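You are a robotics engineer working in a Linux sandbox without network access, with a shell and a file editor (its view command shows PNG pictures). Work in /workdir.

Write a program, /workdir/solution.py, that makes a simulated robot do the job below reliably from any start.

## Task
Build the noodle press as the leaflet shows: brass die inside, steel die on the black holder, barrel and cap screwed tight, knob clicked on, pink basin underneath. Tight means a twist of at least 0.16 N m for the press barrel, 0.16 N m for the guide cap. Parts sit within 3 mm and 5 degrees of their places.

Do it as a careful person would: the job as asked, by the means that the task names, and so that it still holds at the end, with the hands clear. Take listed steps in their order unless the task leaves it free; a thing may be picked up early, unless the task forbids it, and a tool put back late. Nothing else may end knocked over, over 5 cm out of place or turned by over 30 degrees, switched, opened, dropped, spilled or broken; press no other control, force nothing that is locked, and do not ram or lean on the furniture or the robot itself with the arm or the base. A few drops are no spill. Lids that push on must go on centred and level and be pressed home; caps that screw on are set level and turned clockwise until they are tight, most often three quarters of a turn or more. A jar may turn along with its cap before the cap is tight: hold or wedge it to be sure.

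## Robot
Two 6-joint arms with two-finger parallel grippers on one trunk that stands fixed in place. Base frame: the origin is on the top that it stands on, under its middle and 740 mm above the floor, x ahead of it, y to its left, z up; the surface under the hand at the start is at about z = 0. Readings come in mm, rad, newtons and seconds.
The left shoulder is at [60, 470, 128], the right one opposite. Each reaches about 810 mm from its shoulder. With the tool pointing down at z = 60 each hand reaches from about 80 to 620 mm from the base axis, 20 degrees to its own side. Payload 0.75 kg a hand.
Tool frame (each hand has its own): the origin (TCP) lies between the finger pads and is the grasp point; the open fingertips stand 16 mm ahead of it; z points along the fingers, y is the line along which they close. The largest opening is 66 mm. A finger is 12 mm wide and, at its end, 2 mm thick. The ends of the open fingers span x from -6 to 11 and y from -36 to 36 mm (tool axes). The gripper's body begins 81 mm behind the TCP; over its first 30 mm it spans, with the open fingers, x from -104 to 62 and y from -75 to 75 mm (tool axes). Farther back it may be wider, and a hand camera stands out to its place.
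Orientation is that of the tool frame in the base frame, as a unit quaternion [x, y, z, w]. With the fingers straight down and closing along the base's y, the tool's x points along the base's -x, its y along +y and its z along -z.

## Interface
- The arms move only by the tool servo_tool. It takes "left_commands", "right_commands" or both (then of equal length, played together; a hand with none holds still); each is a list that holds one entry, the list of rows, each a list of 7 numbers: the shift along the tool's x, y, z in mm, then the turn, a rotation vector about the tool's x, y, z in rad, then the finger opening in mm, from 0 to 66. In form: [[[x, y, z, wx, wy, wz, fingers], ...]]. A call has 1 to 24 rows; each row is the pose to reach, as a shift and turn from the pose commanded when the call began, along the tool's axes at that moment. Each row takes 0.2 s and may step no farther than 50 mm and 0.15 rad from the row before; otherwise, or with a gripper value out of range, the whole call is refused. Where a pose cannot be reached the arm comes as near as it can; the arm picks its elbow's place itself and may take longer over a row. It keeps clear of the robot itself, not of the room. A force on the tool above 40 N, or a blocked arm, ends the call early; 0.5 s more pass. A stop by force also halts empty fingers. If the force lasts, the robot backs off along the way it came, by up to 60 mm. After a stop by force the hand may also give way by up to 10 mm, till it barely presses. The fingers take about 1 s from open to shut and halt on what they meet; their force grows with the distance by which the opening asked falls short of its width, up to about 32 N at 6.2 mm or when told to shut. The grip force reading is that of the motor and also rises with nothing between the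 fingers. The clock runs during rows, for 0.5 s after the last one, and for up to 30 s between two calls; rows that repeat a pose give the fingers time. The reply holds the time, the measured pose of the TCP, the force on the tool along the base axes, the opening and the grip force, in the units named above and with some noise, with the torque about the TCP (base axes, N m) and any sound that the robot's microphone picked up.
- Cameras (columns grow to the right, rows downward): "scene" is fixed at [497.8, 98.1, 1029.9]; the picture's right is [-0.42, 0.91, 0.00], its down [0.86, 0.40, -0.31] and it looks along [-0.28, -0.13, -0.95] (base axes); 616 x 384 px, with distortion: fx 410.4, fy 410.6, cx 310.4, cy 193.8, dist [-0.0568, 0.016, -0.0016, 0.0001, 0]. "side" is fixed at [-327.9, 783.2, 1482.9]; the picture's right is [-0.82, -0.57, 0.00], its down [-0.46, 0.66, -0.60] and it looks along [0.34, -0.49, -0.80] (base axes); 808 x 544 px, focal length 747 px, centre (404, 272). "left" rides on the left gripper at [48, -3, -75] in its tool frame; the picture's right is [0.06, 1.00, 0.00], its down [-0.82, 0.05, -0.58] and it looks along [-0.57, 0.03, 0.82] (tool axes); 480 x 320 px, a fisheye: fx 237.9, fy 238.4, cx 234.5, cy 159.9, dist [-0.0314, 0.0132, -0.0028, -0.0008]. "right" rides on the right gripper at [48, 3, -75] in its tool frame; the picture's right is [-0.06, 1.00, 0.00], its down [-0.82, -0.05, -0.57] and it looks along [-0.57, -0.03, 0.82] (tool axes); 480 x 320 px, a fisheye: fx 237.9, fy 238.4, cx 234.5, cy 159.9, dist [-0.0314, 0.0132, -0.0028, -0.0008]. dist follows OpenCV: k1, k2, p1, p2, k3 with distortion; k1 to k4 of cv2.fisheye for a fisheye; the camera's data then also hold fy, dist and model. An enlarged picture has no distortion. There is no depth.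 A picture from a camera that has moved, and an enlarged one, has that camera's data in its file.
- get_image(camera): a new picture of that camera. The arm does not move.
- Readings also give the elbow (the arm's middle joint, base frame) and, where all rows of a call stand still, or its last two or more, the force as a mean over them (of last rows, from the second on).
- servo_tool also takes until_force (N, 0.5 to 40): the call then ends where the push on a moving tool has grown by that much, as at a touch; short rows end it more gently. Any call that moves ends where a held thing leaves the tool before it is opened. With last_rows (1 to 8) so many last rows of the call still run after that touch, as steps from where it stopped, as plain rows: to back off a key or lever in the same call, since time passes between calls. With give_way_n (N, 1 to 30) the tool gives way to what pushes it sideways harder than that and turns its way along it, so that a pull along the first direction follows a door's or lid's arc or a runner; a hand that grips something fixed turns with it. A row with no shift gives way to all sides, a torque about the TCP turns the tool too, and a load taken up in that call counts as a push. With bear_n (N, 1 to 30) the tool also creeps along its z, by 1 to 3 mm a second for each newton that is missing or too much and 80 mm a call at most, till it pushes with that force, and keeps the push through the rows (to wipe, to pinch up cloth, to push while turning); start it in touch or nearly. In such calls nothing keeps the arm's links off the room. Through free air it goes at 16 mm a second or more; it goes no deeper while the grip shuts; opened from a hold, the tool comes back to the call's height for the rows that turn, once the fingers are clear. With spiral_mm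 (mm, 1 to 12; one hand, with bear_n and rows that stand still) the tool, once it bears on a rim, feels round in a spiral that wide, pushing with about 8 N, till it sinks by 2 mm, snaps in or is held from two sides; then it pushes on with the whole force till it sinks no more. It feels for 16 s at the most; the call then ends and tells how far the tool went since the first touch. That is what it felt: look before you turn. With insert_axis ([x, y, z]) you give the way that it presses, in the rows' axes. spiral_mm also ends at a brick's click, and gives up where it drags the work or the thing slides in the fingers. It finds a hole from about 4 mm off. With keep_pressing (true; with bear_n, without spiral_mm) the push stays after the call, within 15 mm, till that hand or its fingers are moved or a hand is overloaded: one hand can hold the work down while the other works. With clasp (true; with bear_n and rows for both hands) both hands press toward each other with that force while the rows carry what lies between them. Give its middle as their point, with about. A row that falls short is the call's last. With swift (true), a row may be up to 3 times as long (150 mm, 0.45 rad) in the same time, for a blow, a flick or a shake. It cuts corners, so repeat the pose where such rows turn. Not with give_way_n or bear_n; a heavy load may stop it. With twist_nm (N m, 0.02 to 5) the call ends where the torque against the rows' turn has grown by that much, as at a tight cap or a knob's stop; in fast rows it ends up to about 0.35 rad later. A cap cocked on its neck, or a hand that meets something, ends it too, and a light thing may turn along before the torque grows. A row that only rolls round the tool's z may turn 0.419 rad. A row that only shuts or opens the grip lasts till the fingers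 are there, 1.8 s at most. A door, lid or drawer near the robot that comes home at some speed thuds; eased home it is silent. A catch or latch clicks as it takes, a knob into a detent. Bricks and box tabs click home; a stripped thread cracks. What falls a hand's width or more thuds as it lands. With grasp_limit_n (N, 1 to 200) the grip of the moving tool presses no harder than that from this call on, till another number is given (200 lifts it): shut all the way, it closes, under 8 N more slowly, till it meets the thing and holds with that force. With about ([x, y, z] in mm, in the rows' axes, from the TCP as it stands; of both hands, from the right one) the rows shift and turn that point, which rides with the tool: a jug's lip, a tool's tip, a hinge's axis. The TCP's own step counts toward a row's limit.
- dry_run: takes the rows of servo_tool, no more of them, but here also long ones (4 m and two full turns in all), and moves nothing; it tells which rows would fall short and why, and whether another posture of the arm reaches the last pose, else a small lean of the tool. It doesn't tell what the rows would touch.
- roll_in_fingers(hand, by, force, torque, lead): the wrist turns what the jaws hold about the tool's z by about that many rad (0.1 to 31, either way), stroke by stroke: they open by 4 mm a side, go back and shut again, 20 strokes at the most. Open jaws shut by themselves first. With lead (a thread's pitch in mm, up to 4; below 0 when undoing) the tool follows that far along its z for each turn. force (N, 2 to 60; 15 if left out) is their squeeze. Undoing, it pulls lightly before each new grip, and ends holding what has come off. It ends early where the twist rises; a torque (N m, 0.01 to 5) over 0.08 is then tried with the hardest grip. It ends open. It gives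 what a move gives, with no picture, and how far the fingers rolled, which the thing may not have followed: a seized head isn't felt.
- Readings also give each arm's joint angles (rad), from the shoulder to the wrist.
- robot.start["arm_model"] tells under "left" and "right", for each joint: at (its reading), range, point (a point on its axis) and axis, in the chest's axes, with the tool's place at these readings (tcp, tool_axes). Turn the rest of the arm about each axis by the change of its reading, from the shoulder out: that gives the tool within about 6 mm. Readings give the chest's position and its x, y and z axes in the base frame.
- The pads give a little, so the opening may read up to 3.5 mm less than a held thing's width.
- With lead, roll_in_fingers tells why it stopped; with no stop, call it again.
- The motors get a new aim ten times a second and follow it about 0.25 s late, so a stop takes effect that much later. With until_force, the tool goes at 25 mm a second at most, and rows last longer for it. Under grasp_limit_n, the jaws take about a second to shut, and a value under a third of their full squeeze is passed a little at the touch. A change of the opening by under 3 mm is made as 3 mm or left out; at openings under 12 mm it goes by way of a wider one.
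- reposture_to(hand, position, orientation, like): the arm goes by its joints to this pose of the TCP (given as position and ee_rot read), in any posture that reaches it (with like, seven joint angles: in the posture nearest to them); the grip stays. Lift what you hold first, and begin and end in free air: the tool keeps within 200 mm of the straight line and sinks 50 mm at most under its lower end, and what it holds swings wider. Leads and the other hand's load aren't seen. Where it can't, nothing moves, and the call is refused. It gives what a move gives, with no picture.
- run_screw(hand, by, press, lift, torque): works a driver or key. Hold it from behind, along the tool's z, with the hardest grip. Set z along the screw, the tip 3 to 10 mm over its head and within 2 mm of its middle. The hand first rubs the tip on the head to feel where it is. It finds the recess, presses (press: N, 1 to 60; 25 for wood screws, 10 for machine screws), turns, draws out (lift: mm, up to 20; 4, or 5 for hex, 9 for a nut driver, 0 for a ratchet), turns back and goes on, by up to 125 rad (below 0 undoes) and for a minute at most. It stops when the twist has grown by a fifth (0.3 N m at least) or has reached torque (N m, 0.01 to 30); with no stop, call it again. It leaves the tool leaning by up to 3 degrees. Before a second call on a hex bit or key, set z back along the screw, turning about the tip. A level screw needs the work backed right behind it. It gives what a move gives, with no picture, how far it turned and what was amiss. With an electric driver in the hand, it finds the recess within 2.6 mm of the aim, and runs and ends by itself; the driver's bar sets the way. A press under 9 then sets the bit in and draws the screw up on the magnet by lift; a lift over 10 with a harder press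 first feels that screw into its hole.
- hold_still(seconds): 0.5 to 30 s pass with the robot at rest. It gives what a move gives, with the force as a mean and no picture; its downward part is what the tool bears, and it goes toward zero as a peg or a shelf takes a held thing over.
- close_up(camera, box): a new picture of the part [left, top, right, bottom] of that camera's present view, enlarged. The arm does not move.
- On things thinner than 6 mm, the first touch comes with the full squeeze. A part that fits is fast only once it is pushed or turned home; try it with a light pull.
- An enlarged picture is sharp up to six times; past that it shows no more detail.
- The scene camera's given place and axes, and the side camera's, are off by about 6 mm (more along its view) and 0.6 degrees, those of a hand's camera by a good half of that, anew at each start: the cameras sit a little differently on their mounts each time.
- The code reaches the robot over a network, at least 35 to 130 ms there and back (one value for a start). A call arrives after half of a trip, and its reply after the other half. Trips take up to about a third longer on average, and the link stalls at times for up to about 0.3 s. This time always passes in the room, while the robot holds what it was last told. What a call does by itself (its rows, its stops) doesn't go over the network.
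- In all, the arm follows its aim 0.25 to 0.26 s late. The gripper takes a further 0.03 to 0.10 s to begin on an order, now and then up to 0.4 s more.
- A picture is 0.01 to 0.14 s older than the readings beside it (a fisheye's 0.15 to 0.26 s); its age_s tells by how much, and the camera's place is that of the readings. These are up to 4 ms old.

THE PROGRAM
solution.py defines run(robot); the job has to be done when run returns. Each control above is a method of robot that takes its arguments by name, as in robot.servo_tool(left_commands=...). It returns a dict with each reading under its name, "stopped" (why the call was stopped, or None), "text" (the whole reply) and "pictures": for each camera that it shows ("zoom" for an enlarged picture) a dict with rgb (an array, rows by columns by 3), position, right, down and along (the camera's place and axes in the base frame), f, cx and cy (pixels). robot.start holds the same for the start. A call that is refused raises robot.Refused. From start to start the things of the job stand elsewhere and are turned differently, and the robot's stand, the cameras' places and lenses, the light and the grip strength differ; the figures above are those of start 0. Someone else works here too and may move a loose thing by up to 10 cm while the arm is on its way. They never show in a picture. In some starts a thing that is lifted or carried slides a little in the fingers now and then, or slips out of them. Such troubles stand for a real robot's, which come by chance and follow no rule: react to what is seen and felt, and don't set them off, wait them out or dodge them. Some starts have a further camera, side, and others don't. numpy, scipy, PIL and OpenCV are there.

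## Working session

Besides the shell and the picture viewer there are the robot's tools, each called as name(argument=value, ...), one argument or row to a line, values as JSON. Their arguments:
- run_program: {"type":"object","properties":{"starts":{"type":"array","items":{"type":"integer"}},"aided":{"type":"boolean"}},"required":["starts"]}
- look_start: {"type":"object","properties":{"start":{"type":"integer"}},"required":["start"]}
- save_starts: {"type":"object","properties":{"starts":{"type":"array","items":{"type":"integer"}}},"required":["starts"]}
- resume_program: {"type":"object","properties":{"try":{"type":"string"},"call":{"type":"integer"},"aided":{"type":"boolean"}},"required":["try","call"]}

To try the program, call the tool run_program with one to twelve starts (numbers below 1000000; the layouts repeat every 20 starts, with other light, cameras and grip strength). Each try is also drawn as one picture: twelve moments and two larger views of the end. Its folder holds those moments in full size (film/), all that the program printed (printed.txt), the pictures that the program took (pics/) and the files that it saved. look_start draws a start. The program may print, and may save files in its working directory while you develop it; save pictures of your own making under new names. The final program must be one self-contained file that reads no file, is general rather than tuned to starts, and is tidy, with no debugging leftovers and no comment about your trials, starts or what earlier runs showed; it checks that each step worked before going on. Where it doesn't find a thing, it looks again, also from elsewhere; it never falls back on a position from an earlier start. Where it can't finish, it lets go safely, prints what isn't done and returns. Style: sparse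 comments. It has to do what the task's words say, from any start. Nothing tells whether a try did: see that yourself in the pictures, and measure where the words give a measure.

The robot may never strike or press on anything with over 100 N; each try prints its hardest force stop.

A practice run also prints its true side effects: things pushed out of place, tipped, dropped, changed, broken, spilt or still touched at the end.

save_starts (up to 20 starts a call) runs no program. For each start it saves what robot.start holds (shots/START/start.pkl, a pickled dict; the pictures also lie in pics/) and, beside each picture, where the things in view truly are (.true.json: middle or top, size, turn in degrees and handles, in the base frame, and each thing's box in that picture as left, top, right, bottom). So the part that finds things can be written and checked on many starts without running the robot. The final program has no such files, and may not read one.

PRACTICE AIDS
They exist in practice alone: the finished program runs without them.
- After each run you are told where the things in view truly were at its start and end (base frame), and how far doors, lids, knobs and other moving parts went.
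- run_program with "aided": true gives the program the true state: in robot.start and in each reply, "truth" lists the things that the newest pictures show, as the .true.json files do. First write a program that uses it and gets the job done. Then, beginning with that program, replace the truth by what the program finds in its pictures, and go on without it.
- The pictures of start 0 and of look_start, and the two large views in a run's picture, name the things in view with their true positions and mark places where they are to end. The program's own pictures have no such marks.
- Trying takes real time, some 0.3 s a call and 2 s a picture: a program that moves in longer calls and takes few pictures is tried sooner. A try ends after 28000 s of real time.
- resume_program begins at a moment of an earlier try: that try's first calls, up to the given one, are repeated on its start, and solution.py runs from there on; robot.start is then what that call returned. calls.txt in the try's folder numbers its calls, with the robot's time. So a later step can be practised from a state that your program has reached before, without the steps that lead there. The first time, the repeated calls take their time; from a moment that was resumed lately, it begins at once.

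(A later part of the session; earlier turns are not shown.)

View /workdir/runs/071_start467/film.png

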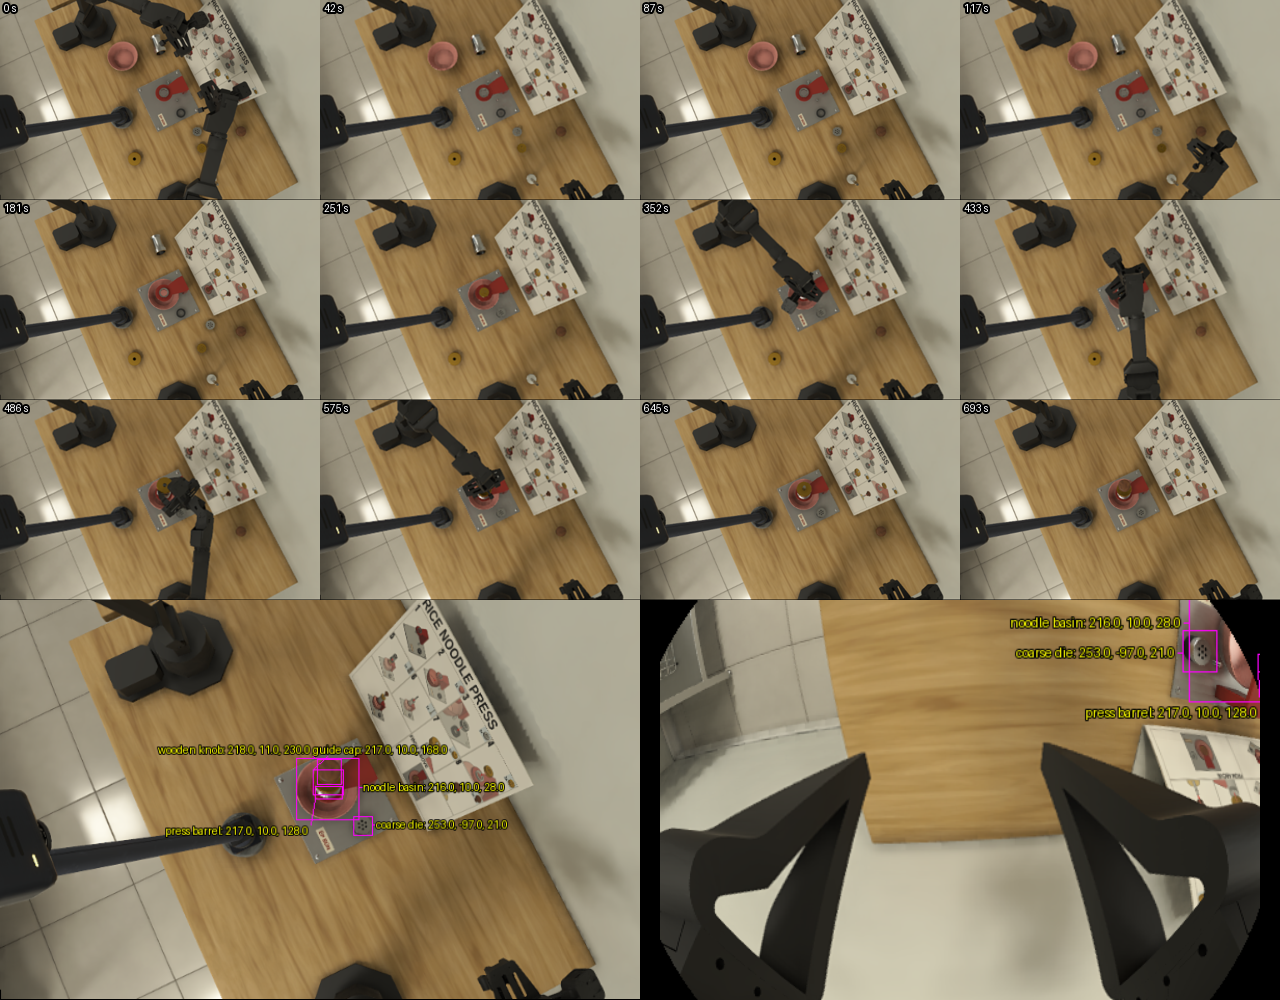

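```bash
cd /workdir && sed -n 1,420p solution.py
```

```text
"""Builds the rice noodle press: basin, two dies, barrel, plunger, cap and knob. Units: mm, rad, N."""
from contextlib import suppress
from itertools import chain
from typing import NamedTuple

import cv2
import numpy as np
from scipy.ndimage import gaussian_filter1d
from scipy.spatial.distance import cdist
from scipy.spatial.transform import Rotation

X, Y, Z = np.eye(3)
DEG = np.pi / 180


class Trouble(Exception):
    """A step did not go as planned."""


# ---------------------------------------------------------------- geometry

def unit(v):
    return v / (np.linalg.norm(v, axis=-1, keepdims=True) + 1e-12)


def rot(v):
    return cv2.Rodrigues(np.asarray(v, float))[0]


def rotvec(R):
    return Rotation.from_matrix(R[:3, :3]).as_rotvec()


def frame(p=(0, 0, 0), R=np.eye(3)):
    T = np.eye(4)
    T[:3, :3], T[:3, 3] = R, p
    return T


def inv(T):
    return frame(-T[:3, :3].T @ T[:3, 3], T[:3, :3].T)


def carry(T, P):
    return np.asarray(P, float) @ T[:3, :3].T + T[:3, 3]


def shifted(T, d):
    return frame(d) @ T


def turned(T, w, about):
    R = rot(w)
    return frame(about - R @ about, R) @ T


def swing(a, b):
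    """The shortest rotation vector from direction a to direction b."""
    n = np.cross(a, b)
    return unit(n) * np.arctan2(np.linalg.norm(n), np.dot(a, b))


def tilt(T):
    return np.arccos(np.clip(T[2, 2], -1, 1))


def wrap(a):
    return (a + np.pi) % (2 * np.pi) - np.pi


def heading(a):
    return np.array([np.cos(a), np.sin(a), 0])


# Solids are functions that give the signed distance of points.

def cylinder(T, r, z0, z1):
    Ti = inv(T)

    def distance(P):
        Q = carry(Ti, P)
        a = np.hypot(Q[..., 0], Q[..., 1]) - r
        b = np.maximum(z0 - Q[..., 2], Q[..., 2] - z1)
        return np.hypot(np.maximum(a, 0), np.maximum(b, 0)) + np.minimum(np.maximum(a, b), 0)
    return distance


def turned_solid(T, profile):
    """A convex profile, (r, z) from top to bottom, turned about z."""
    Ti, profile = inv(T), np.array(profile, float)
    normals = unit(np.diff(profile, axis=0)[:, ::-1] * [-1, 1])
    offsets = (normals * profile[:-1]).sum(1)

    def distance(P):
        Q = carry(Ti, P)
        r, z = np.hypot(Q[..., 0], Q[..., 1]), Q[..., 2]
        return np.max([profile[-1, 1] - z, z - profile[0, 1], *(a * r + b * z - c for (a, b), c in zip(normals, offsets))], axis=0)
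    return distance


def box(T, low, high):
    Ti, low, high = inv(T), np.array(low), np.array(high)

    def distance(P):
        Q = carry(Ti, P)
        d = np.moveaxis(np.maximum(low - Q, Q - high), -1, 0).copy()
        return np.sqrt((np.maximum(d, 0) ** 2).sum(0)) + np.minimum(d.max(0), 0)
    return distance


def convex(T, faces):
    """Faces are pairs of a point and an outward normal."""
    Ti = inv(T)
    N = unit(np.array([n for _, n in faces], float))
    D = (N * np.array([p for p, _ in faces])).sum(1)
    N, D = N @ Ti[:3, :3], D - N @ Ti[:3, 3]
    return lambda P: np.max([P @ n - d for n, d in zip(N, D)], axis=0)


def distance(solids, P):
    d = np.full(np.shape(P)[:-1], 1e3)
    for solid in solids:
        d = np.minimum(d, solid(P))
    return d


def hidden(solids, P, eye, margin):
    if not len(P):
        return np.zeros(0, bool)
    middle, width = P.mean(0), np.linalg.norm(P - P.mean(0), axis=1).max() + 12
    ray = np.linspace(middle, eye, int(np.linalg.norm(eye - middle) / 20) + 2)
    solids = [solid for solid in solids if solid(ray).min() < width]
    way = eye - P
    steps = np.minimum(1.5 + 400 * np.linspace(0, 1, 56) ** 1.8, np.linalg.norm(way, axis=1, keepdims=True) - 15)
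    return distance(solids, P[:, None] + unit(way)[:, None] * steps[..., None]).min(1) < margin


# ---------------------------------------------------------------- pictures

def camera_frame(pic):
    return frame(pic["position"], Rotation.from_matrix(np.array([pic["right"], pic["down"], pic["along"]]).T).as_matrix())


class View:
    """A picture with its camera's pose; a hand's picture also has the tool's pose and the fingers."""

    def __init__(self, pic, T=None, tool=None, fingers=()):
        self.pic, self.rgb, self.tool, self.fingers = pic, pic["rgb"], tool, list(fingers)
        self.T = camera_frame(pic) if T is None else T
        self.size = np.array(self.rgb.shape[1::-1])
        log = np.log(self.rgb.astype(np.float32) + 12)
        self.tones = np.dstack([log.mean(2), log[..., 0] - log[..., 1], log[..., 1] - log[..., 2]])

    @property
    def eye(self):
        return self.T[:3, 3]

    def project(self, P):
        pic = self.pic
        x, y, z = np.moveaxis(carry(inv(self.T), P), -1, 0)
        if pic.get("model") == "fisheye":
            r = np.hypot(x, y) + 1e-9
            t = np.minimum(np.arctan2(r, z), 1.6)
            k = t * np.polyval([*pic["dist"][::-1], 1], t * t) / r
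            x, y = x * k, y * k
        else:
            x, y = np.clip(x / np.maximum(z, 1), -9, 9), np.clip(y / np.maximum(z, 1), -9, 9)
            if pic.get("model") == "radial":
                k1, k2, p1, p2, k3 = pic["dist"]
                r2 = np.minimum(x * x + y * y, 2)
                k = np.polyval([k3, k2, k1, 1], r2)
                x, y = (x * k + 2 * p1 * x * y + p2 * (r2 + 2 * x * x),
                        y * k + 2 * p2 * x * y + p1 * (r2 + 2 * y * y))
        return np.stack([pic["f"] * x + pic["cx"], pic.get("fy", pic["f"]) * y + pic["cy"]], -1) - 0.5

    def inside(self, uv, border=3):
        (w, h), u, v = self.size / 2, uv[..., 0] + 0.5, uv[..., 1] + 0.5
        ok = (np.abs(u - w) < w - border) & (np.abs(v - h) < h - border)
        return ok & (np.hypot(u - w, v - h) < 0.97 * w - border) if self.pic.get("model") == "fisheye" else ok

    def scale(self, P):
        """Pixels per mm at a point."""
        across = unit(np.cross(P - self.eye, self.T[:3, 1]))
        return float(np.linalg.norm(self.project(P + across) - self.project(P)))

    def sample(self, uv, image=None):
        uv = uv.astype(np.float32)
        image = self.tones if image is None else image
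        return cv2.remap(image, uv[..., 0], uv[..., 1], cv2.INTER_LINEAR, borderMode=cv2.BORDER_REPLICATE)


def close_up(robot, camera, view, P, half):
    middle = np.clip(view.project(P), half, view.size - half)
    return robot.close_up(camera=camera, box=[*map(float, middle - half), *map(float, middle + half)])["pictures"]["zoom"]


class FixedCamera:
    def __init__(self, robot, name):
        self.robot, self.name, self.correction = robot, name, np.eye(4)
        self.before = self.now = None

    def view(self, pic):
        view = View(pic, self.correction @ camera_frame(pic))
        view.camera = self
        return view

    def look(self):
        return self.view(self.robot.get_image(camera=self.name)["pictures"][self.name])

    def zoom(self, view, P, radius):
        half = np.clip(radius * view.scale(P), view.size[1] / 12, view.size[1] / 2)
        return self.view(close_up(self.robot, self.name, view, P, half * view.size / view.size[1]))


# Colours as the red and warm tones by which they differ from the table's wood.
COLOURS = {"wood": (0, 0), "brass": (0.04, 0.42), "steel": (-0.17, -0.3), "walnut": (0.14, -0.08),
           "pink": (0.19, -0.3), "red": (0.62, -0.3)}


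def table_grid(x, y, z, step):
    a, b = np.meshgrid(np.arange(*x, step), np.arange(*y, step), indexing="ij")
    return np.stack([a, b, np.full(a.shape, z)], -1).astype(float)


def colour_share(view, P, colour):
    """How much each of the points shows a colour."""
    uv = view.project(table_grid((-60, 560), (-560, 560), 0, 10))
    tones = view.sample(uv)[view.inside(uv)]
    if len(tones) < 20:
        return np.zeros(P.shape[:-1])
    tones = tones[tones[:, 2] > np.percentile(tones[:, 2], 80) - 0.15]
    uv = view.project(P)
    tones = view.sample(uv) - np.median(tones, axis=0)
    likely = {name: np.exp(-np.hypot((tones[..., 1] - red) / 0.03, (tones[..., 2] - warm) / 0.06)) for name, (red, warm) in COLOURS.items()}
    return likely[colour] / (sum(likely.values()) + 1e-30) * np.clip((tones[..., 0] + 1.3) / 0.4, 0, 1) * view.inside(uv)


def peaks(score, least, apart, most):
    tops = np.argwhere((score == cv2.dilate(score, np.ones((2 * apart + 1,) * 2))) & (score > least))
    found = []
    for top in sorted(tops, key=lambda top: -score[tuple(top)]):
        if all(np.abs(top - other).max() > apart for other in found):
            found.append(tuple(top))
    return found[:most]


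def change(view, before, P):
    """How much each of the points looks different from an earlier view."""
    difference = cv2.GaussianBlur(view.tones - before.tones, (0, 0), 0.8)
    difference = np.linalg.norm(difference - np.median(difference, axis=(0, 1)), axis=2)
    return np.clip(view.sample(view.project(P), cv2.dilate(difference, np.ones((3, 3)))) / 0.1 - 0.7, 0, 1)


def dark(view, P):
    """Which of the points show the robot's black, or a like tone."""
    return view.sample(view.project(P))[..., 0] < np.median(view.tones[..., 0]) - 0.65


def blobs(view, before, colour, z, inner, outer, step=3):
    """Places at a height where a patch of a colour lies, wider than the inner and narrower than the outer
    radius. With an earlier view, a new patch of another colour counts too: bare steel mirrors the table."""
    P = table_grid((-130, 720), (-570, 600), z, step)
    share = colour_share(view, P, colour)
    if before:
        share = np.maximum(change(view, before, P) * (0.5 + 0.5 * share), 0.35 * share)
    r = np.hypot(*np.mgrid[-40:41, -40:41]) * step
    disc, rim = r <= inner, (r > outer) & (r < outer + 9)
    score = cv2.filter2D(share.astype(np.float32), -1, disc / disc.sum() - rim / rim.sum())
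    return [P[i] for i in peaks(score, 0.15 if before else 0.22, int(outer / step * 0.7), 14 if before else 6)]


# An edge model is an array of rows: point, tangent, outward direction, and the weights of the three
# tones (bright, red, warm) that are higher inside. With no weights any contrast counts.
ANY = np.zeros(3)
BRIGHT, RED, WARM = np.eye(3)


def edge_rows(P, tangent, out, tone):
    return np.hstack([P, *(np.broadcast_to(a, P.shape) for a in (tangent, out, tone))])


def ring(centre, r, tone=ANY, n=60):
    a = (np.arange(n) + 0.5) * 2 * np.pi / n
    out = np.stack([np.cos(a), np.sin(a), 0 * a], 1)
    return edge_rows(np.asarray(centre) + r * out, np.cross(Z, out), out, tone)


def line(a, b, out, tone=ANY, step=6):
    a, b = np.array(a, float), np.array(b, float)
    n = max(1, int(np.linalg.norm(b - a) / step))
    return edge_rows(a + (np.arange(n)[:, None] + 0.5) / n * (b - a), unit(b - a), np.array(out, float), tone)


def facing(E, eye):
    return ((eye - E[:, :3]) * E[:, 6:9]).sum(1) > 0


def lathe(profile, eye, creases=(), tone=ANY, centre=(0, 0, 0), step=2.2):
    """The outline of a convex turned shape, (r, z) from top to bottom, and the listed creases."""
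    eye = eye - centre
    profile = np.array(profile, float)
    d = np.diff(profile, axis=0)
    normals = np.vstack([[0, 1], unit(np.stack([-d[:, 1], d[:, 0]], 1)), [0, -1]])
    n = int(np.clip(2 * np.pi * profile[:, 0].max() / step, 16, 110))
    parts = []
    for i, (r, z) in enumerate(profile):
        E = ring((0, 0, z), r, tone, n)
        sight = eye - E[:, :3]
        sight = np.stack([(sight * E[:, 6:9]).sum(1), sight[:, 2]], 1)
        above, below = sight @ normals[i] > 0, sight @ normals[i + 1] > 0
        mean = normals[i] + normals[i + 1]
        E[:, 6:9] = E[:, 6:9] * mean[0] + Z * mean[1]
        E[above & below, 9:] = 0
        parts.append(E[(above != below) | (above & below & (i in creases))])
    far, bearing = np.hypot(*eye[:2]) + 1e-6, np.arctan2(eye[1], eye[0])
    for (r0, z0), (r1, z1), (nr, nz) in zip(profile, profile[1:], normals[1:]):
        c = (r0 - nz / max(nr, 1e-6) * (eye[2] - z0)) / far
        if abs(c) < 1 and np.hypot(r1 - r0, z1 - z0) > step:
            for side in (1, -1):
                u = heading(bearing + side * np.arccos(c))
                parts.append(line(u * r0 + Z * z0, u * r1 + Z * z1, u * nr + Z * nz, tone, step))
    E = np.vstack(parts)
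    E[:, :3] += centre
    return E


def image_edges(view, E, T):
    P = carry(T, E[:, :3])
    uv = view.project(P)
    along = unit(view.project(P + 0.2 * E[:, 3:6] @ T[:3, :3].T) - uv)
    normal = along[:, ::-1] * [1, -1]
    outward = ((view.project(P + 0.2 * E[:, 6:9] @ T[:3, :3].T) - uv) * normal).sum(1)
    return P, uv, along, normal * np.where(outward < 0, -1, 1)[:, None]


def contrast(drop, tone):
    return np.where(tone.any(-1), np.einsum("...k,...k", drop, tone), np.sqrt(np.einsum("...k,...k", drop, drop)))


def seek_edges(view, E, T, reach):
    """For each model point the four best edges along its normal: their offsets and strengths."""
    P, uv, along, normal = image_edges(view, E, T)
    s = np.arange(-reach - 3, reach + 3.01, 0.5)
    grid = uv[:, None] + s[:, None] * normal[:, None]
    tones = sum(view.sample(grid + k * along[:, None]) for k in (-2, -1, 0, 1, 2)) / 5
    score = contrast(-2 * gaussian_filter1d(tones, 1.8, axis=1, order=1), E[:, None, 9:])
    a, b, c = score[:, :-2], score[:, 1:-1], score[:, 2:]
    s = s[1:-1]
    peak = (b >= a) & (b > c) & (b > 0.012) & (np.abs(s) <= reach)
    k = np.arange(len(E))[:, None], np.argsort(-b * peak * np.exp(-(s / reach) ** 2), axis=1)[:, :4]
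    offset = s[k[1]] + 0.25 * (a[k] - c[k]) / np.minimum(a[k] - 2 * b[k] + c[k], -1e-9)
    strength = peak[k] * np.tanh(b[k] / 0.04)
    strength *= (b[k] / (b[k].max(1, keepdims=True) + 1e-9)).clip(0, 1) ** 0.3
    return P, uv, normal, np.where(peak[k], offset, 0), strength


def visible_edges(view, model, T, others):
    eye = carry(inv(T), view.eye)
    E = model.edges(eye)
    P = carry(T, E[:, :3])
    foreshortened = np.linalg.norm(np.cross(unit(E[:, :3] - eye), E[:, 3:6]), axis=1) < np.arange(len(E)) * 0.618 % 1
    keep = view.inside(view.project(P)) & ~foreshortened
    keep[keep] = ~hidden(model.solids(T), P[keep], view.eye, -0.7)
    keep[keep] = ~hidden([*others, *view.fingers], P[keep], view.eye, 0.8)
    return E[keep]


def slide(view, model, T, others, reach):
    """Shifts a model across the line of sight, by up to reach mm, to where its edges match best."""
    E = visible_edges(view, model, T, others)
    if len(E) < 12:
        return T, 0.0
    E = E[::len(E) // 120 + 1]
    P, uv, _, normal = image_edges(view, E, T)
    middle = P.mean(0)
    pixels = reach * view.scale(middle)
    step = max(1.0, pixels / 16)
    soft = cv2.GaussianBlur(view.tones, (0, 0), 0.8 * step)
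    a = np.arange(-pixels, pixels + 0.01, step)
    shifts = np.stack(np.meshgrid(a, a), -1).reshape(-1, 2)
    at = uv + shifts[:, None]
    drop = view.sample(at - step * normal, soft) - view.sample(at + step * normal, soft)
    score = (np.tanh(contrast(drop, E[:, 9:]) / 0.2) * view.inside(at)).mean(1)
    best = (score - 0.03 * (shifts ** 2).sum(1) / pixels ** 2).argmax()
    sight = unit(middle - view.eye)
    across = unit(np.cross(view.T[:3, 1], sight))
    plane = np.array([across, np.cross(sight, across)])
    J = view.project(middle + plane) - view.project(middle)
    return shifted(T, np.linalg.solve(J.T, shifts[best]) @ plane), float(score[best])


def consensus(J, offsets, strength, soft, off, spread, draws):
    """The small motion that the most edges agree on, from random draws of edges, and its information."""
    prior = np.diag(spread ** -2.0)
    J, offsets, n = J / soft[:, None], offsets / soft[:, None], np.arange(len(J))

    def gains(x, widen=1.0):
        return strength / (1 + ((offsets - (x @ J.T)[..., None]) / widen) ** 2) ** 2

    def merit(x):
        return gains(x).max(-1).sum(-1) - (((x + off) / spread) ** 2).sum(-1)

    starts = np.zeros((1, 6))
    if draws and strength.any():
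        random = np.random.default_rng(0)
        chance = strength.max(1) * (((J @ np.linalg.inv(J.T @ J + prior)) * J).sum(1) + 3 / len(J))
        i = random.choice(len(J), (draws, 7), p=chance / chance.sum())
        k = (strength[i] * random.random((draws, 7, 4))).argmax(-1)
        Jt = np.swapaxes(J[i], 1, 2)
        x = np.linalg.solve(Jt @ J[i] + prior, Jt @ offsets[i, k][..., None] - (prior @ off)[:, None])[..., 0]
        starts = np.vstack([starts, x[np.argsort(-merit(x))[:8]]])
    results = []
    for x in starts:
        for widen in (2, 1.4, 1, 1, 1):
            gain = gains(x, widen)
            k = gain.argmax(1)
            Jw = 0.25 * J.T * gain[n, k]
            x = np.linalg.solve(Jw @ J + prior, Jw @ offsets[n, k] - prior @ off)
        results.append((x, Jw @ J))
    return max(results, key=lambda result: merit(result[0]))
```

```bash
cd /workdir && sed -n 420,780p solution.py
```

```text
    return max(results, key=lambda result: merit(result[0]))


class Fit(NamedTuple):
    pose: np.ndarray
    share: float
    information: np.ndarray

    def doubted(self, by):
        return self._replace(share=self.share - by)


def fit(views, model, T, spread, reaches, others=(), axes=np.eye(3), prior=None):
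    """Fits a model's edges to pictures, seeking within each reach (mm) in turn. spread (mm, rad, along
    axes) tells how far it may lie from the prior. share is the part of the edges that match, those that
    fall on one another counted once."""
    prior = T if prior is None else prior
    for reach in reaches:
        pivot, found = carry(T, model.middle), []
        for view in views:
            E = visible_edges(view, model, T, others)
            if len(E) >= 4:
                scale = view.scale(carry(T, E[:, :3].mean(0)))
                pixels = max(2.0, reach * scale)
                P, uv, normal, offsets, strength = seek_edges(view, E, T, pixels)
                G = np.stack([((view.project(P + 0.1 * e) - uv) * normal).sum(1) * 10 for e in np.eye(3)], 1)
                found.append((np.hstack([G @ axes, np.cross(P - pivot, G) @ axes]), offsets, strength,
                              np.full(len(E), max(0.6, pixels / 5)), np.full(len(E), max(0.9, 0.3 * scale)), uv))
        if sum(len(part[0]) for part in found) < 20:
            return Fit(T, 0.0, np.zeros((6, 6)))
        J, offsets, strength, soft, near, uv = map(np.concatenate, zip(*found))
        off = np.r_[(pivot - carry(prior, model.middle)) @ axes, rotvec(T @ inv(prior)) @ axes]
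        x, information = consensus(J, offsets, strength, soft, off, np.array(spread, float), 500 * (reach > 1.6))
        T = shifted(turned(T, axes @ x[3:], pivot), axes @ x[:3])
    matches = (np.sqrt(strength) * (np.abs(offsets - (J @ x)[:, None]) < near[:, None])).max(1)
    return Fit(T, float(np.average(matches, weights=1 / (cdist(uv, uv) < 1.6 * near).sum(1))), information)


# ---------------------------------------------------------------- models

ORIGIN = np.eye(4)
NECK, HOLDER, PITCH = np.array([0, 0, 93.0]), np.array([35, -108, 18.0]), 2.0


class Stand:
    """The origin lies on the table, under the neck. Parts that are screwed tight count as its own."""
    middle = np.array([10, -20, 40.0])

    def __init__(self):
        self.fixed = []

    def edges(self, eye):
        parts = []
        for (x0, x1, y0, y1), tone in (((-99.8, 119.7, -139.6, 84.8), -RED - WARM), ((-65, -45, -130, -70), BRIGHT)):
            for a, b, out in (((x0, y0), (x0, y1), -X), ((x1, y0), (x1, y1), X), ((x0, y0), (x1, y0), -Y), ((x0, y1), (x1, y1), Y)):
                E = line((*a, 4), (*b, 4), out, tone, 8)
                parts.append(E if tone is BRIGHT else E[~facing(E, eye)])
        disc = lathe([(36.7, 84), (36.7, 75.7)], eye, tone=RED, step=3.5)
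        neck = ring((0, 0, 93), 20.9, -RED, 40)
        parts += [disc[disc[:, 0] < 24], neck[~facing(neck, eye)],
                  lathe([(20.7, 18), (20.7, 4)], eye, tone=-BRIGHT, centre=HOLDER * [1, 1, 0], step=4)]
        arm = [line((105.2, -33.5, 84), (105.2, 33.5, 84), X, RED)]
        for s in (1, -1):
            arm += [line((82, 33.5 * s, 84), (30, 22 * s, 84), (-0.2, s, 0), RED, 5),
                    line((82, 33.5 * s, 84), (105, 33.5 * s, 84), s * Y, RED, 5)]
        for part in self.fixed:
            parts.append(part.edges(eye - part.tight * Z)[::2] + np.eye(12)[2] * part.tight)
        return np.vstack(parts + [E[~facing(E, eye)] for E in arm])

    def solids(self, T):
        return [box(T, (-100, -140, 0), (120, 85, 4)), box(T, (79, -34, 0), (105.3, 34, 84)),
                convex(T, [((0, 0, 84), Z), ((0, 0, 75.7), -Z), ((0, 0, 0), -X), ((82, 0, 0), X),
                           ((30, 22, 0), (-0.223, 1, 0)), ((30, -22, 0), (-0.223, -1, 0))]),
                cylinder(T, 36.7, 75.7, 84), cylinder(T, 21, 84, 93), cylinder(T @ frame(HOLDER), 20.8, -14, 0),
                cylinder(T @ frame((42, 47.5, 0)), 4.5, 0, 19), cylinder(T @ frame((42, -47.5, 0)), 4.5, 0, 19),
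                *(solid for part in self.fixed for solid in part.solids(T @ frame(part.tight * Z)))]

    def keep_free(self, T):
        """The room in which the basin is brought in."""
        return box(T, (-110, -150, 0), (130, 150, 200))


class Leaflet:
    """The origin lies on the table, under its middle. It faces -x and stands before a wall."""
    middle = np.array([-60, 0, 50.0])

    def edges(self, eye):
        return np.vstack([line((-94, -210, 1), (-94, 210, 1), -X, -WARM, 10),
                          *(line((-94, 210 * s, 2), (-10, 210 * s, 146), s * Y, -WARM, 6) for s in (1, -1))])

    def solids(self, T, half=214):
        return [convex(T, [((-99, 0, 0), (-265, 0, 152)), ((100, 0, 0), (265, 0, 30)), ((0, 0, 270), Z),
                           ((0, half, 0), Y), ((0, -half, 0), -Y)]),
                convex(frame(T[:3, 3]), [((100, 0, 0), -X)])]


class Fingers:
    """In the tool's frame."""
    middle = np.zeros(3)

    def __init__(self, width):
        self.half = width / 2

    def edges(self, eye):
        lines = (((0, 0, 16), (8, 0, 16), Z), ((-2.05, 0.26, 14), (-23.33, 6.2, -45), -X), ((8.86, 3, 14), (15.7, 17.9, -20), X))
        return np.vstack([line((a + self.half * Y) * [1, s, 1], (b + self.half * Y) * [1, s, 1], out, -BRIGHT, 1.2)
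                          for a, b, out in lines for s in (1, -1)])

    def solids(self, T):
        return []

    def shape(self, T):
        return [box(T, (-110, -80, -150), (30, 80, -62)),
                *(convex(T, [((0, 0, 16.5), Z), ((0, 0, -85), -Z), ((-1.7, 0, 16), (-1, 0, 0.36)), ((10, 0, 16), (1, 0, 0.2)),
                             ((0, s * self.half, 16), (0, -s, -0.08)), ((0, s * (self.half + 2.5), 16), (0, s, 0.46))]) for s in (1, -1))]


def robot_solids():
    return [cylinder(ORIGIN, 48, -5, 115), cylinder(ORIGIN, 24, 0, 1000),
            *(cylinder(frame((60, y, 0)), 100, -5, 165) for y in (470, -470)),
            *(box(frame((60, y, 0)), (-185, -45, -5), (0, 45, 75)) for y in (470, -470))]


def table(P):
    return P[..., 2]


# ---------------------------------------------------------------- parts

class Part:
    """A turned part: z runs along its axis from the middle of its foot.

    pieces: convex profiles with their creases. patch: height, inner and outer radius of its colour.
    tilts: how it may rest on the table. across: its width at the height hold, where the tool's point
    pad takes it. shifting: where it is taken to be moved, from its top's side and from its foot's.
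    seat: its foot in the stand's frame. gates: heights over the seat where it has to pass a tight place.
    play, slack: how far aside and how high it may seem when seated. tight: its foot's height when
    screwed down, taken at the height turning."""
    holes, hole, tone, tight, fast = (), 0, ANY, None, True
    play, slack = 4.0, 2.5
    best_lean, steepest, lean_cost = 10, 60, 1 / 30

    def __init__(self):
        self.profile = np.vstack([profile for profile, _ in self.pieces])
        self.radius, self.height = self.profile.max(0)
        self.middle, self.size = self.height / 2 * Z, max(1.2 * self.radius, 0.6 * self.height)
        self.opening, self.anchor = min(66, self.across + 24), self.middle
        self.purchase = self.height - self.hold + TIP[2] - self.pad[2]
        self.pose = self.first = self.last = None
        self.mounted, self.vain_searches, self.turns = False, 0, 0.0

    @property
    def done(self):
        return self.mounted and self.fast

    def fills(self, width):
        return -5 < width - self.across < 4

    def outline(self, eye):
        return np.vstack([lathe(profile, eye, creases, self.tone) for profile, creases in self.pieces])

    def marks(self, eye):
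        return self.bores(self.height) if eye[2] > self.height else []

    def bores(self, z):
        return [ring(p + z * Z, self.hole, ANY, int(6 + self.hole * (2 + self.hole))) for p in self.holes]

    def edges(self, eye):
        grazing = abs(unit(eye - self.middle)[2]) < 0.25
        return np.vstack([self.outline(eye), *([] if grazing else self.marks(eye))])

    def solids(self, T):
        return [turned_solid(T, profile) for profile, _ in self.pieces]

    def balls(self, n=12):
        """Small balls (x, y, z, radius) along the part's rims."""
        return np.array([[*(r - 2) * heading(a)[:2], np.clip(z, 2, self.height - 2), 2] for profile, _ in self.pieces
                         for r, z in (profile[0], max(profile), profile[-1]) for a in np.arange(n) * 2 * np.pi / n])

    def exposed(self, view, T, others):
        """How much of the part a view shows."""
        P = carry(T, self.outline(carry(inv(T), view.eye))[::3, :3])
        return (view.inside(view.project(P)) & ~hidden(others, P, view.eye, -2) & ~hidden(view.fingers, P, view.eye, 0.8)).mean()

    def lowest(self, T):
        return T[2, 3] + (self.profile[:, 1] * T[2, 2] - self.profile[:, 0] * np.sin(tilt(T))).min()

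    def resting(self, place, degrees, yaw=0.0):
        """The pose on the table with its middle over a place."""
        T = frame(place, rot(yaw * Z) @ rot(degrees * DEG * Y)) @ frame(-self.middle)
        return shifted(T, -self.lowest(T) * Z)

    def rested(self, T):
        """The pose without the tilt that the camera's errors give it."""
        off = min((tilt(T) - degrees * DEG for degrees in self.tilts), key=abs)
        return turned(T, off * unit(np.cross(T[:3, 2], Z)), carry(T, self.hold * Z)) if abs(off) < 0.06 else T

    def sits(self, T):
        """Whether a pose, taken from its seat, is that of a seated part."""
        x, y, z = carry(T, self.hold * Z)
        return np.hypot(x, y) < self.play and -7 < z - self.hold < self.slack and tilt(T) < 4 * DEG

    def locate(self, view, T, spread, reach, others, axes=np.eye(3)):
        prior = T
        plain = Outline(self) if len(self.holes) > 1 else self
        T = slide(view, plain, T, others, reach)[0] if reach else T
        T = fit([view], plain, T, spread, [5, 3, 1.7], others, axes, prior).pose
        marks = self.marks(carry(inv(T), view.eye))
        if len(marks) > 1:
            E = np.vstack(marks)
            rims = np.array([E[:, :3] + d * E[:, 6:9] for d in (-0.5, 0.5)])
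            turns = [frame(R=rot(a * Z)) for a in np.arange(0, 60, 2) * DEG]
            turn = max(turns, key=lambda U: contrast(np.subtract(*view.sample(view.project(carry(T @ U, rims)))), ANY).mean())
            T = T @ turn
            prior = prior @ frame(R=rot(rotvec(inv(prior) @ T) * Z))
        return fit([view], self, T, spread, [1.7, 1, 0.6], others, axes, prior)

    def grasp(self, lean, height=None):
        """The tool's pose in the part's frame."""
        R = attitude(0, lean * DEG)
        return frame(((height or self.hold) + 3 * abs(np.sin(lean * DEG))) * Z - R @ self.pad, R)

    def grasps(self):
        """Grasps to set it on with, and how much each is to be avoided: leaning far forward, the camera loses the stand."""
        leans = range(-self.steepest, self.steepest + 1, 5)
        return [(self.grasp(lean), self.lean_cost * abs(lean - self.best_lean) + (lean > 45)) for lean in leans]

    def other_grasps(self):
        """Grasps to move it or turn it over with, by the fingers' lowest corners."""
        turns = [(attitude(0, lean * DEG), self.pad + 3 * np.sin(2 * lean * DEG) * X, lean) for lean in range(-175, 181, 5)]
        return [(frame(self.shifting[abs(lean) > 90] * Z - R @ corner, R), 0.3 * (lean < 0)) for R, corner, lean in turns]

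    def ways_in(self):
        """Places of the foot, from the seat, that lead to it."""
        return [[(self.gates[0] + 15) * Z, 0 * Z]]

    def ways_out(self, foot):
        """Places that lead clear of the press from a place of the foot; none if it is clear."""
        return [self.ways_in()[0][:1]] if np.hypot(*foot[:2]) < 20 else []


class Outline:
    def __init__(self, part):
        self.edges, self.solids, self.middle = part.outline, part.solids, part.middle


def circle_of(n, r, start=0.0):
    return [r * heading(start + 2 * np.pi * i / n) for i in range(n)]


class Die(Part):
    pieces = ([(20.2, 15), (21, 14.2), (21, 4.6)], ()), ([(13.9, 4.6), (13.9, 1.2), (12.5, 0)], ())
    patch, tilts, mass = (12, 15, 27), (0, 180, 90), 0.1
    across, hold, shifting, pad, gates = 42, 9, (9.5, 7), np.array([4, 0, 14.0]), (5,)

    def marks(self, eye):
        return super().marks(eye) if eye[2] > 0 else self.bores(0)


class BrassDie(Die):
    name, colour, tone = "brass die", "brass", WARM
    holes, hole = [0 * X, *circle_of(6, 5.5), *circle_of(12, 11, 15 * DEG)], 1.07
    seat = NECK - 5 * Z


class SteelDie(Die):
    name, colour = "steel die", "steel"
    holes, hole = [0 * X, *circle_of(6, 9.1)], 2.6
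    seat = HOLDER - 5 * Z


class Barrel(Part):
    name, colour = "barrel", "steel"
    pieces = ([(24.7, 85), (24.7, 18.8)], (0,)), ([(24.7, 18.8), (28.6, 16.9), (28.6, 0)], (0, 1, 2))
    patch, tilts, mass = (32, 18, 55), (93, 0, 180), 0.3
    across, hold, shifting, pad = 50, 50, (45, 40), np.array([2, 0, 4.0])
    best_lean, steepest, lean_cost = 40, 110, 1 / 150
    seat, gates, play, slack = 92 * Z, (11,), 5, 4
    tight, turning, fast = 85.7, 60, False

    def marks(self, eye):
        return [ring(85 * Z, 22.8)] if eye[2] > 85 else [ring(0 * Z, 22)] if eye[2] < 0 else []


class Plunger(Part):
    name, colour = "plunger", "steel"
    pieces = (([(3.6, 125), (5, 123.4), (5, 109)], ()), ([(6, 109), (6, 14.5)], (0,)),
              ([(20.8, 14.5), (21.3, 14), (21.3, 0.5), (20.8, 0)], ()))
    patch, tilts, mass = (11, 15, 30), (0, 98), 0.2
    across, hold, shifting, pad = 12, 90, (42, 42), np.array([2, 0, 5.0])
    best_lean, steepest, lean_cost = 10, 100, 1 / 60
    seat, gates, play, slack = 103 * Z, (68,), 6, 12

    def __init__(self):
        super().__init__()
        self.anchor = 7 * Z


class Cap(Part):
    name, colour, tone = "cap", "brass", WARM
    pieces = ([(27.9, 21), (29, 18), (29, 2), (28.5, 0)], (0, 3)),
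    holes, hole = [0 * X], 6.95
    patch, tilts, mass = (16, 23, 36), (0, 180, 90), 0.15
    across, hold, shifting, pad = 57, 10, (13.5, 7.5), np.array([3, 0, 10.0])
    best_lean = 20
    seat, gates, slack = 163 * Z, (65, 8), 3
    tight, turning, fast = 157, 12, False

    def marks(self, eye):
        return super().marks(eye) if eye[2] > 0 else [ring(0 * Z, 25.8)]


class Knob(Part):
    name, colour = "knob", "walnut"
    pieces = (([(14.2, 36), (19.7, 34.5), (22.1, 32.6), (23, 30.3), (23, 21.8), (21.6, 19.3), (13, 14)], ()),
              ([(13, 14), (13, 0)], ()))
    patch, tilts, mass = (27, 17, 32), (0, 180, 90, 65), 0.03
    across, hold, shifting, pad = 46, 26, (26, 22), np.array([3, 0, 8.0])
    best_lean = 20
    seat, gates, play, slack, fast = 212 * Z, (16,), 4.5, 5, False


class Basin(Part):
    name, colour = "basin", "pink"
    pieces = ([(70, 46.5), (63.5, 25.4), (48.5, 0.5)], (0,)),
    patch, tilts, mass = (35, 55, 80), (0,), 0.06
    across, hold, pad = 3, 35, np.array([3, 0, 5.0])
    seat, gates, play = 4 * Z, (3,), 2.2

    def shell(self, T):
        outer, inner = turned_solid(T, self.profile), turned_solid(T, [(69.5, 200), (69.5, 46.5), (63, 25.4), (51, 5.4)])
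        return [lambda P: np.maximum(outer(P), -inner(P))]

    def marks(self, eye):
        inner = ring(46.5 * Z, 67.7, -BRIGHT, 160)
        return [inner[facing(inner, eye)]] if eye[2] > self.height else []

    def locate(self, view, T, spread, reach, others, axes=np.eye(3)):
        """The rim's inner edge is often faint: it only serves to tell the outer one from it."""
        T = super().locate(view, T, spread, reach, others, axes).pose
        return fit([view], Outline(self), T, spread, [0.6], others, axes)

    def grasps(self, leans=range(-30, 41, 10), slants=(17,)):
        """The fingers straddle the wall."""
        turns = [(rot(-slant * DEG * X) @ attitude(yaw, lean * DEG), abs(lean) / 40 + (slant - 17) / 8)
                 for yaw in (0, np.pi) for lean in leans for slant in slants]
        return [(frame((0, 65, self.hold) - R @ self.pad, R), dislike) for R, dislike in turns]

    def other_grasps(self):
        return self.grasps(range(-65, 66, 5), (17, 23))

    def ways_in(self):
        low = np.array([-16, 0, 10])
        return [[low + 110 * heading(a) + 85 * Z, low + 110 * heading(a), low, 0 * Z] for a in (95 * DEG, 135 * DEG, 180 * DEG)]

    def ways_out(self, foot):
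        low = np.array([min(foot[0], -16) if abs(foot[1]) < 20 else foot[0], foot[1], 10])
        outside = [120 * heading(a) + 10 * Z for a in np.arange(100, 251, 15) * DEG]
        return [[low, P, P + 70 * Z] for P in outside] if np.hypot(*foot[:2]) < 115 and foot[2] < 35 else []
```

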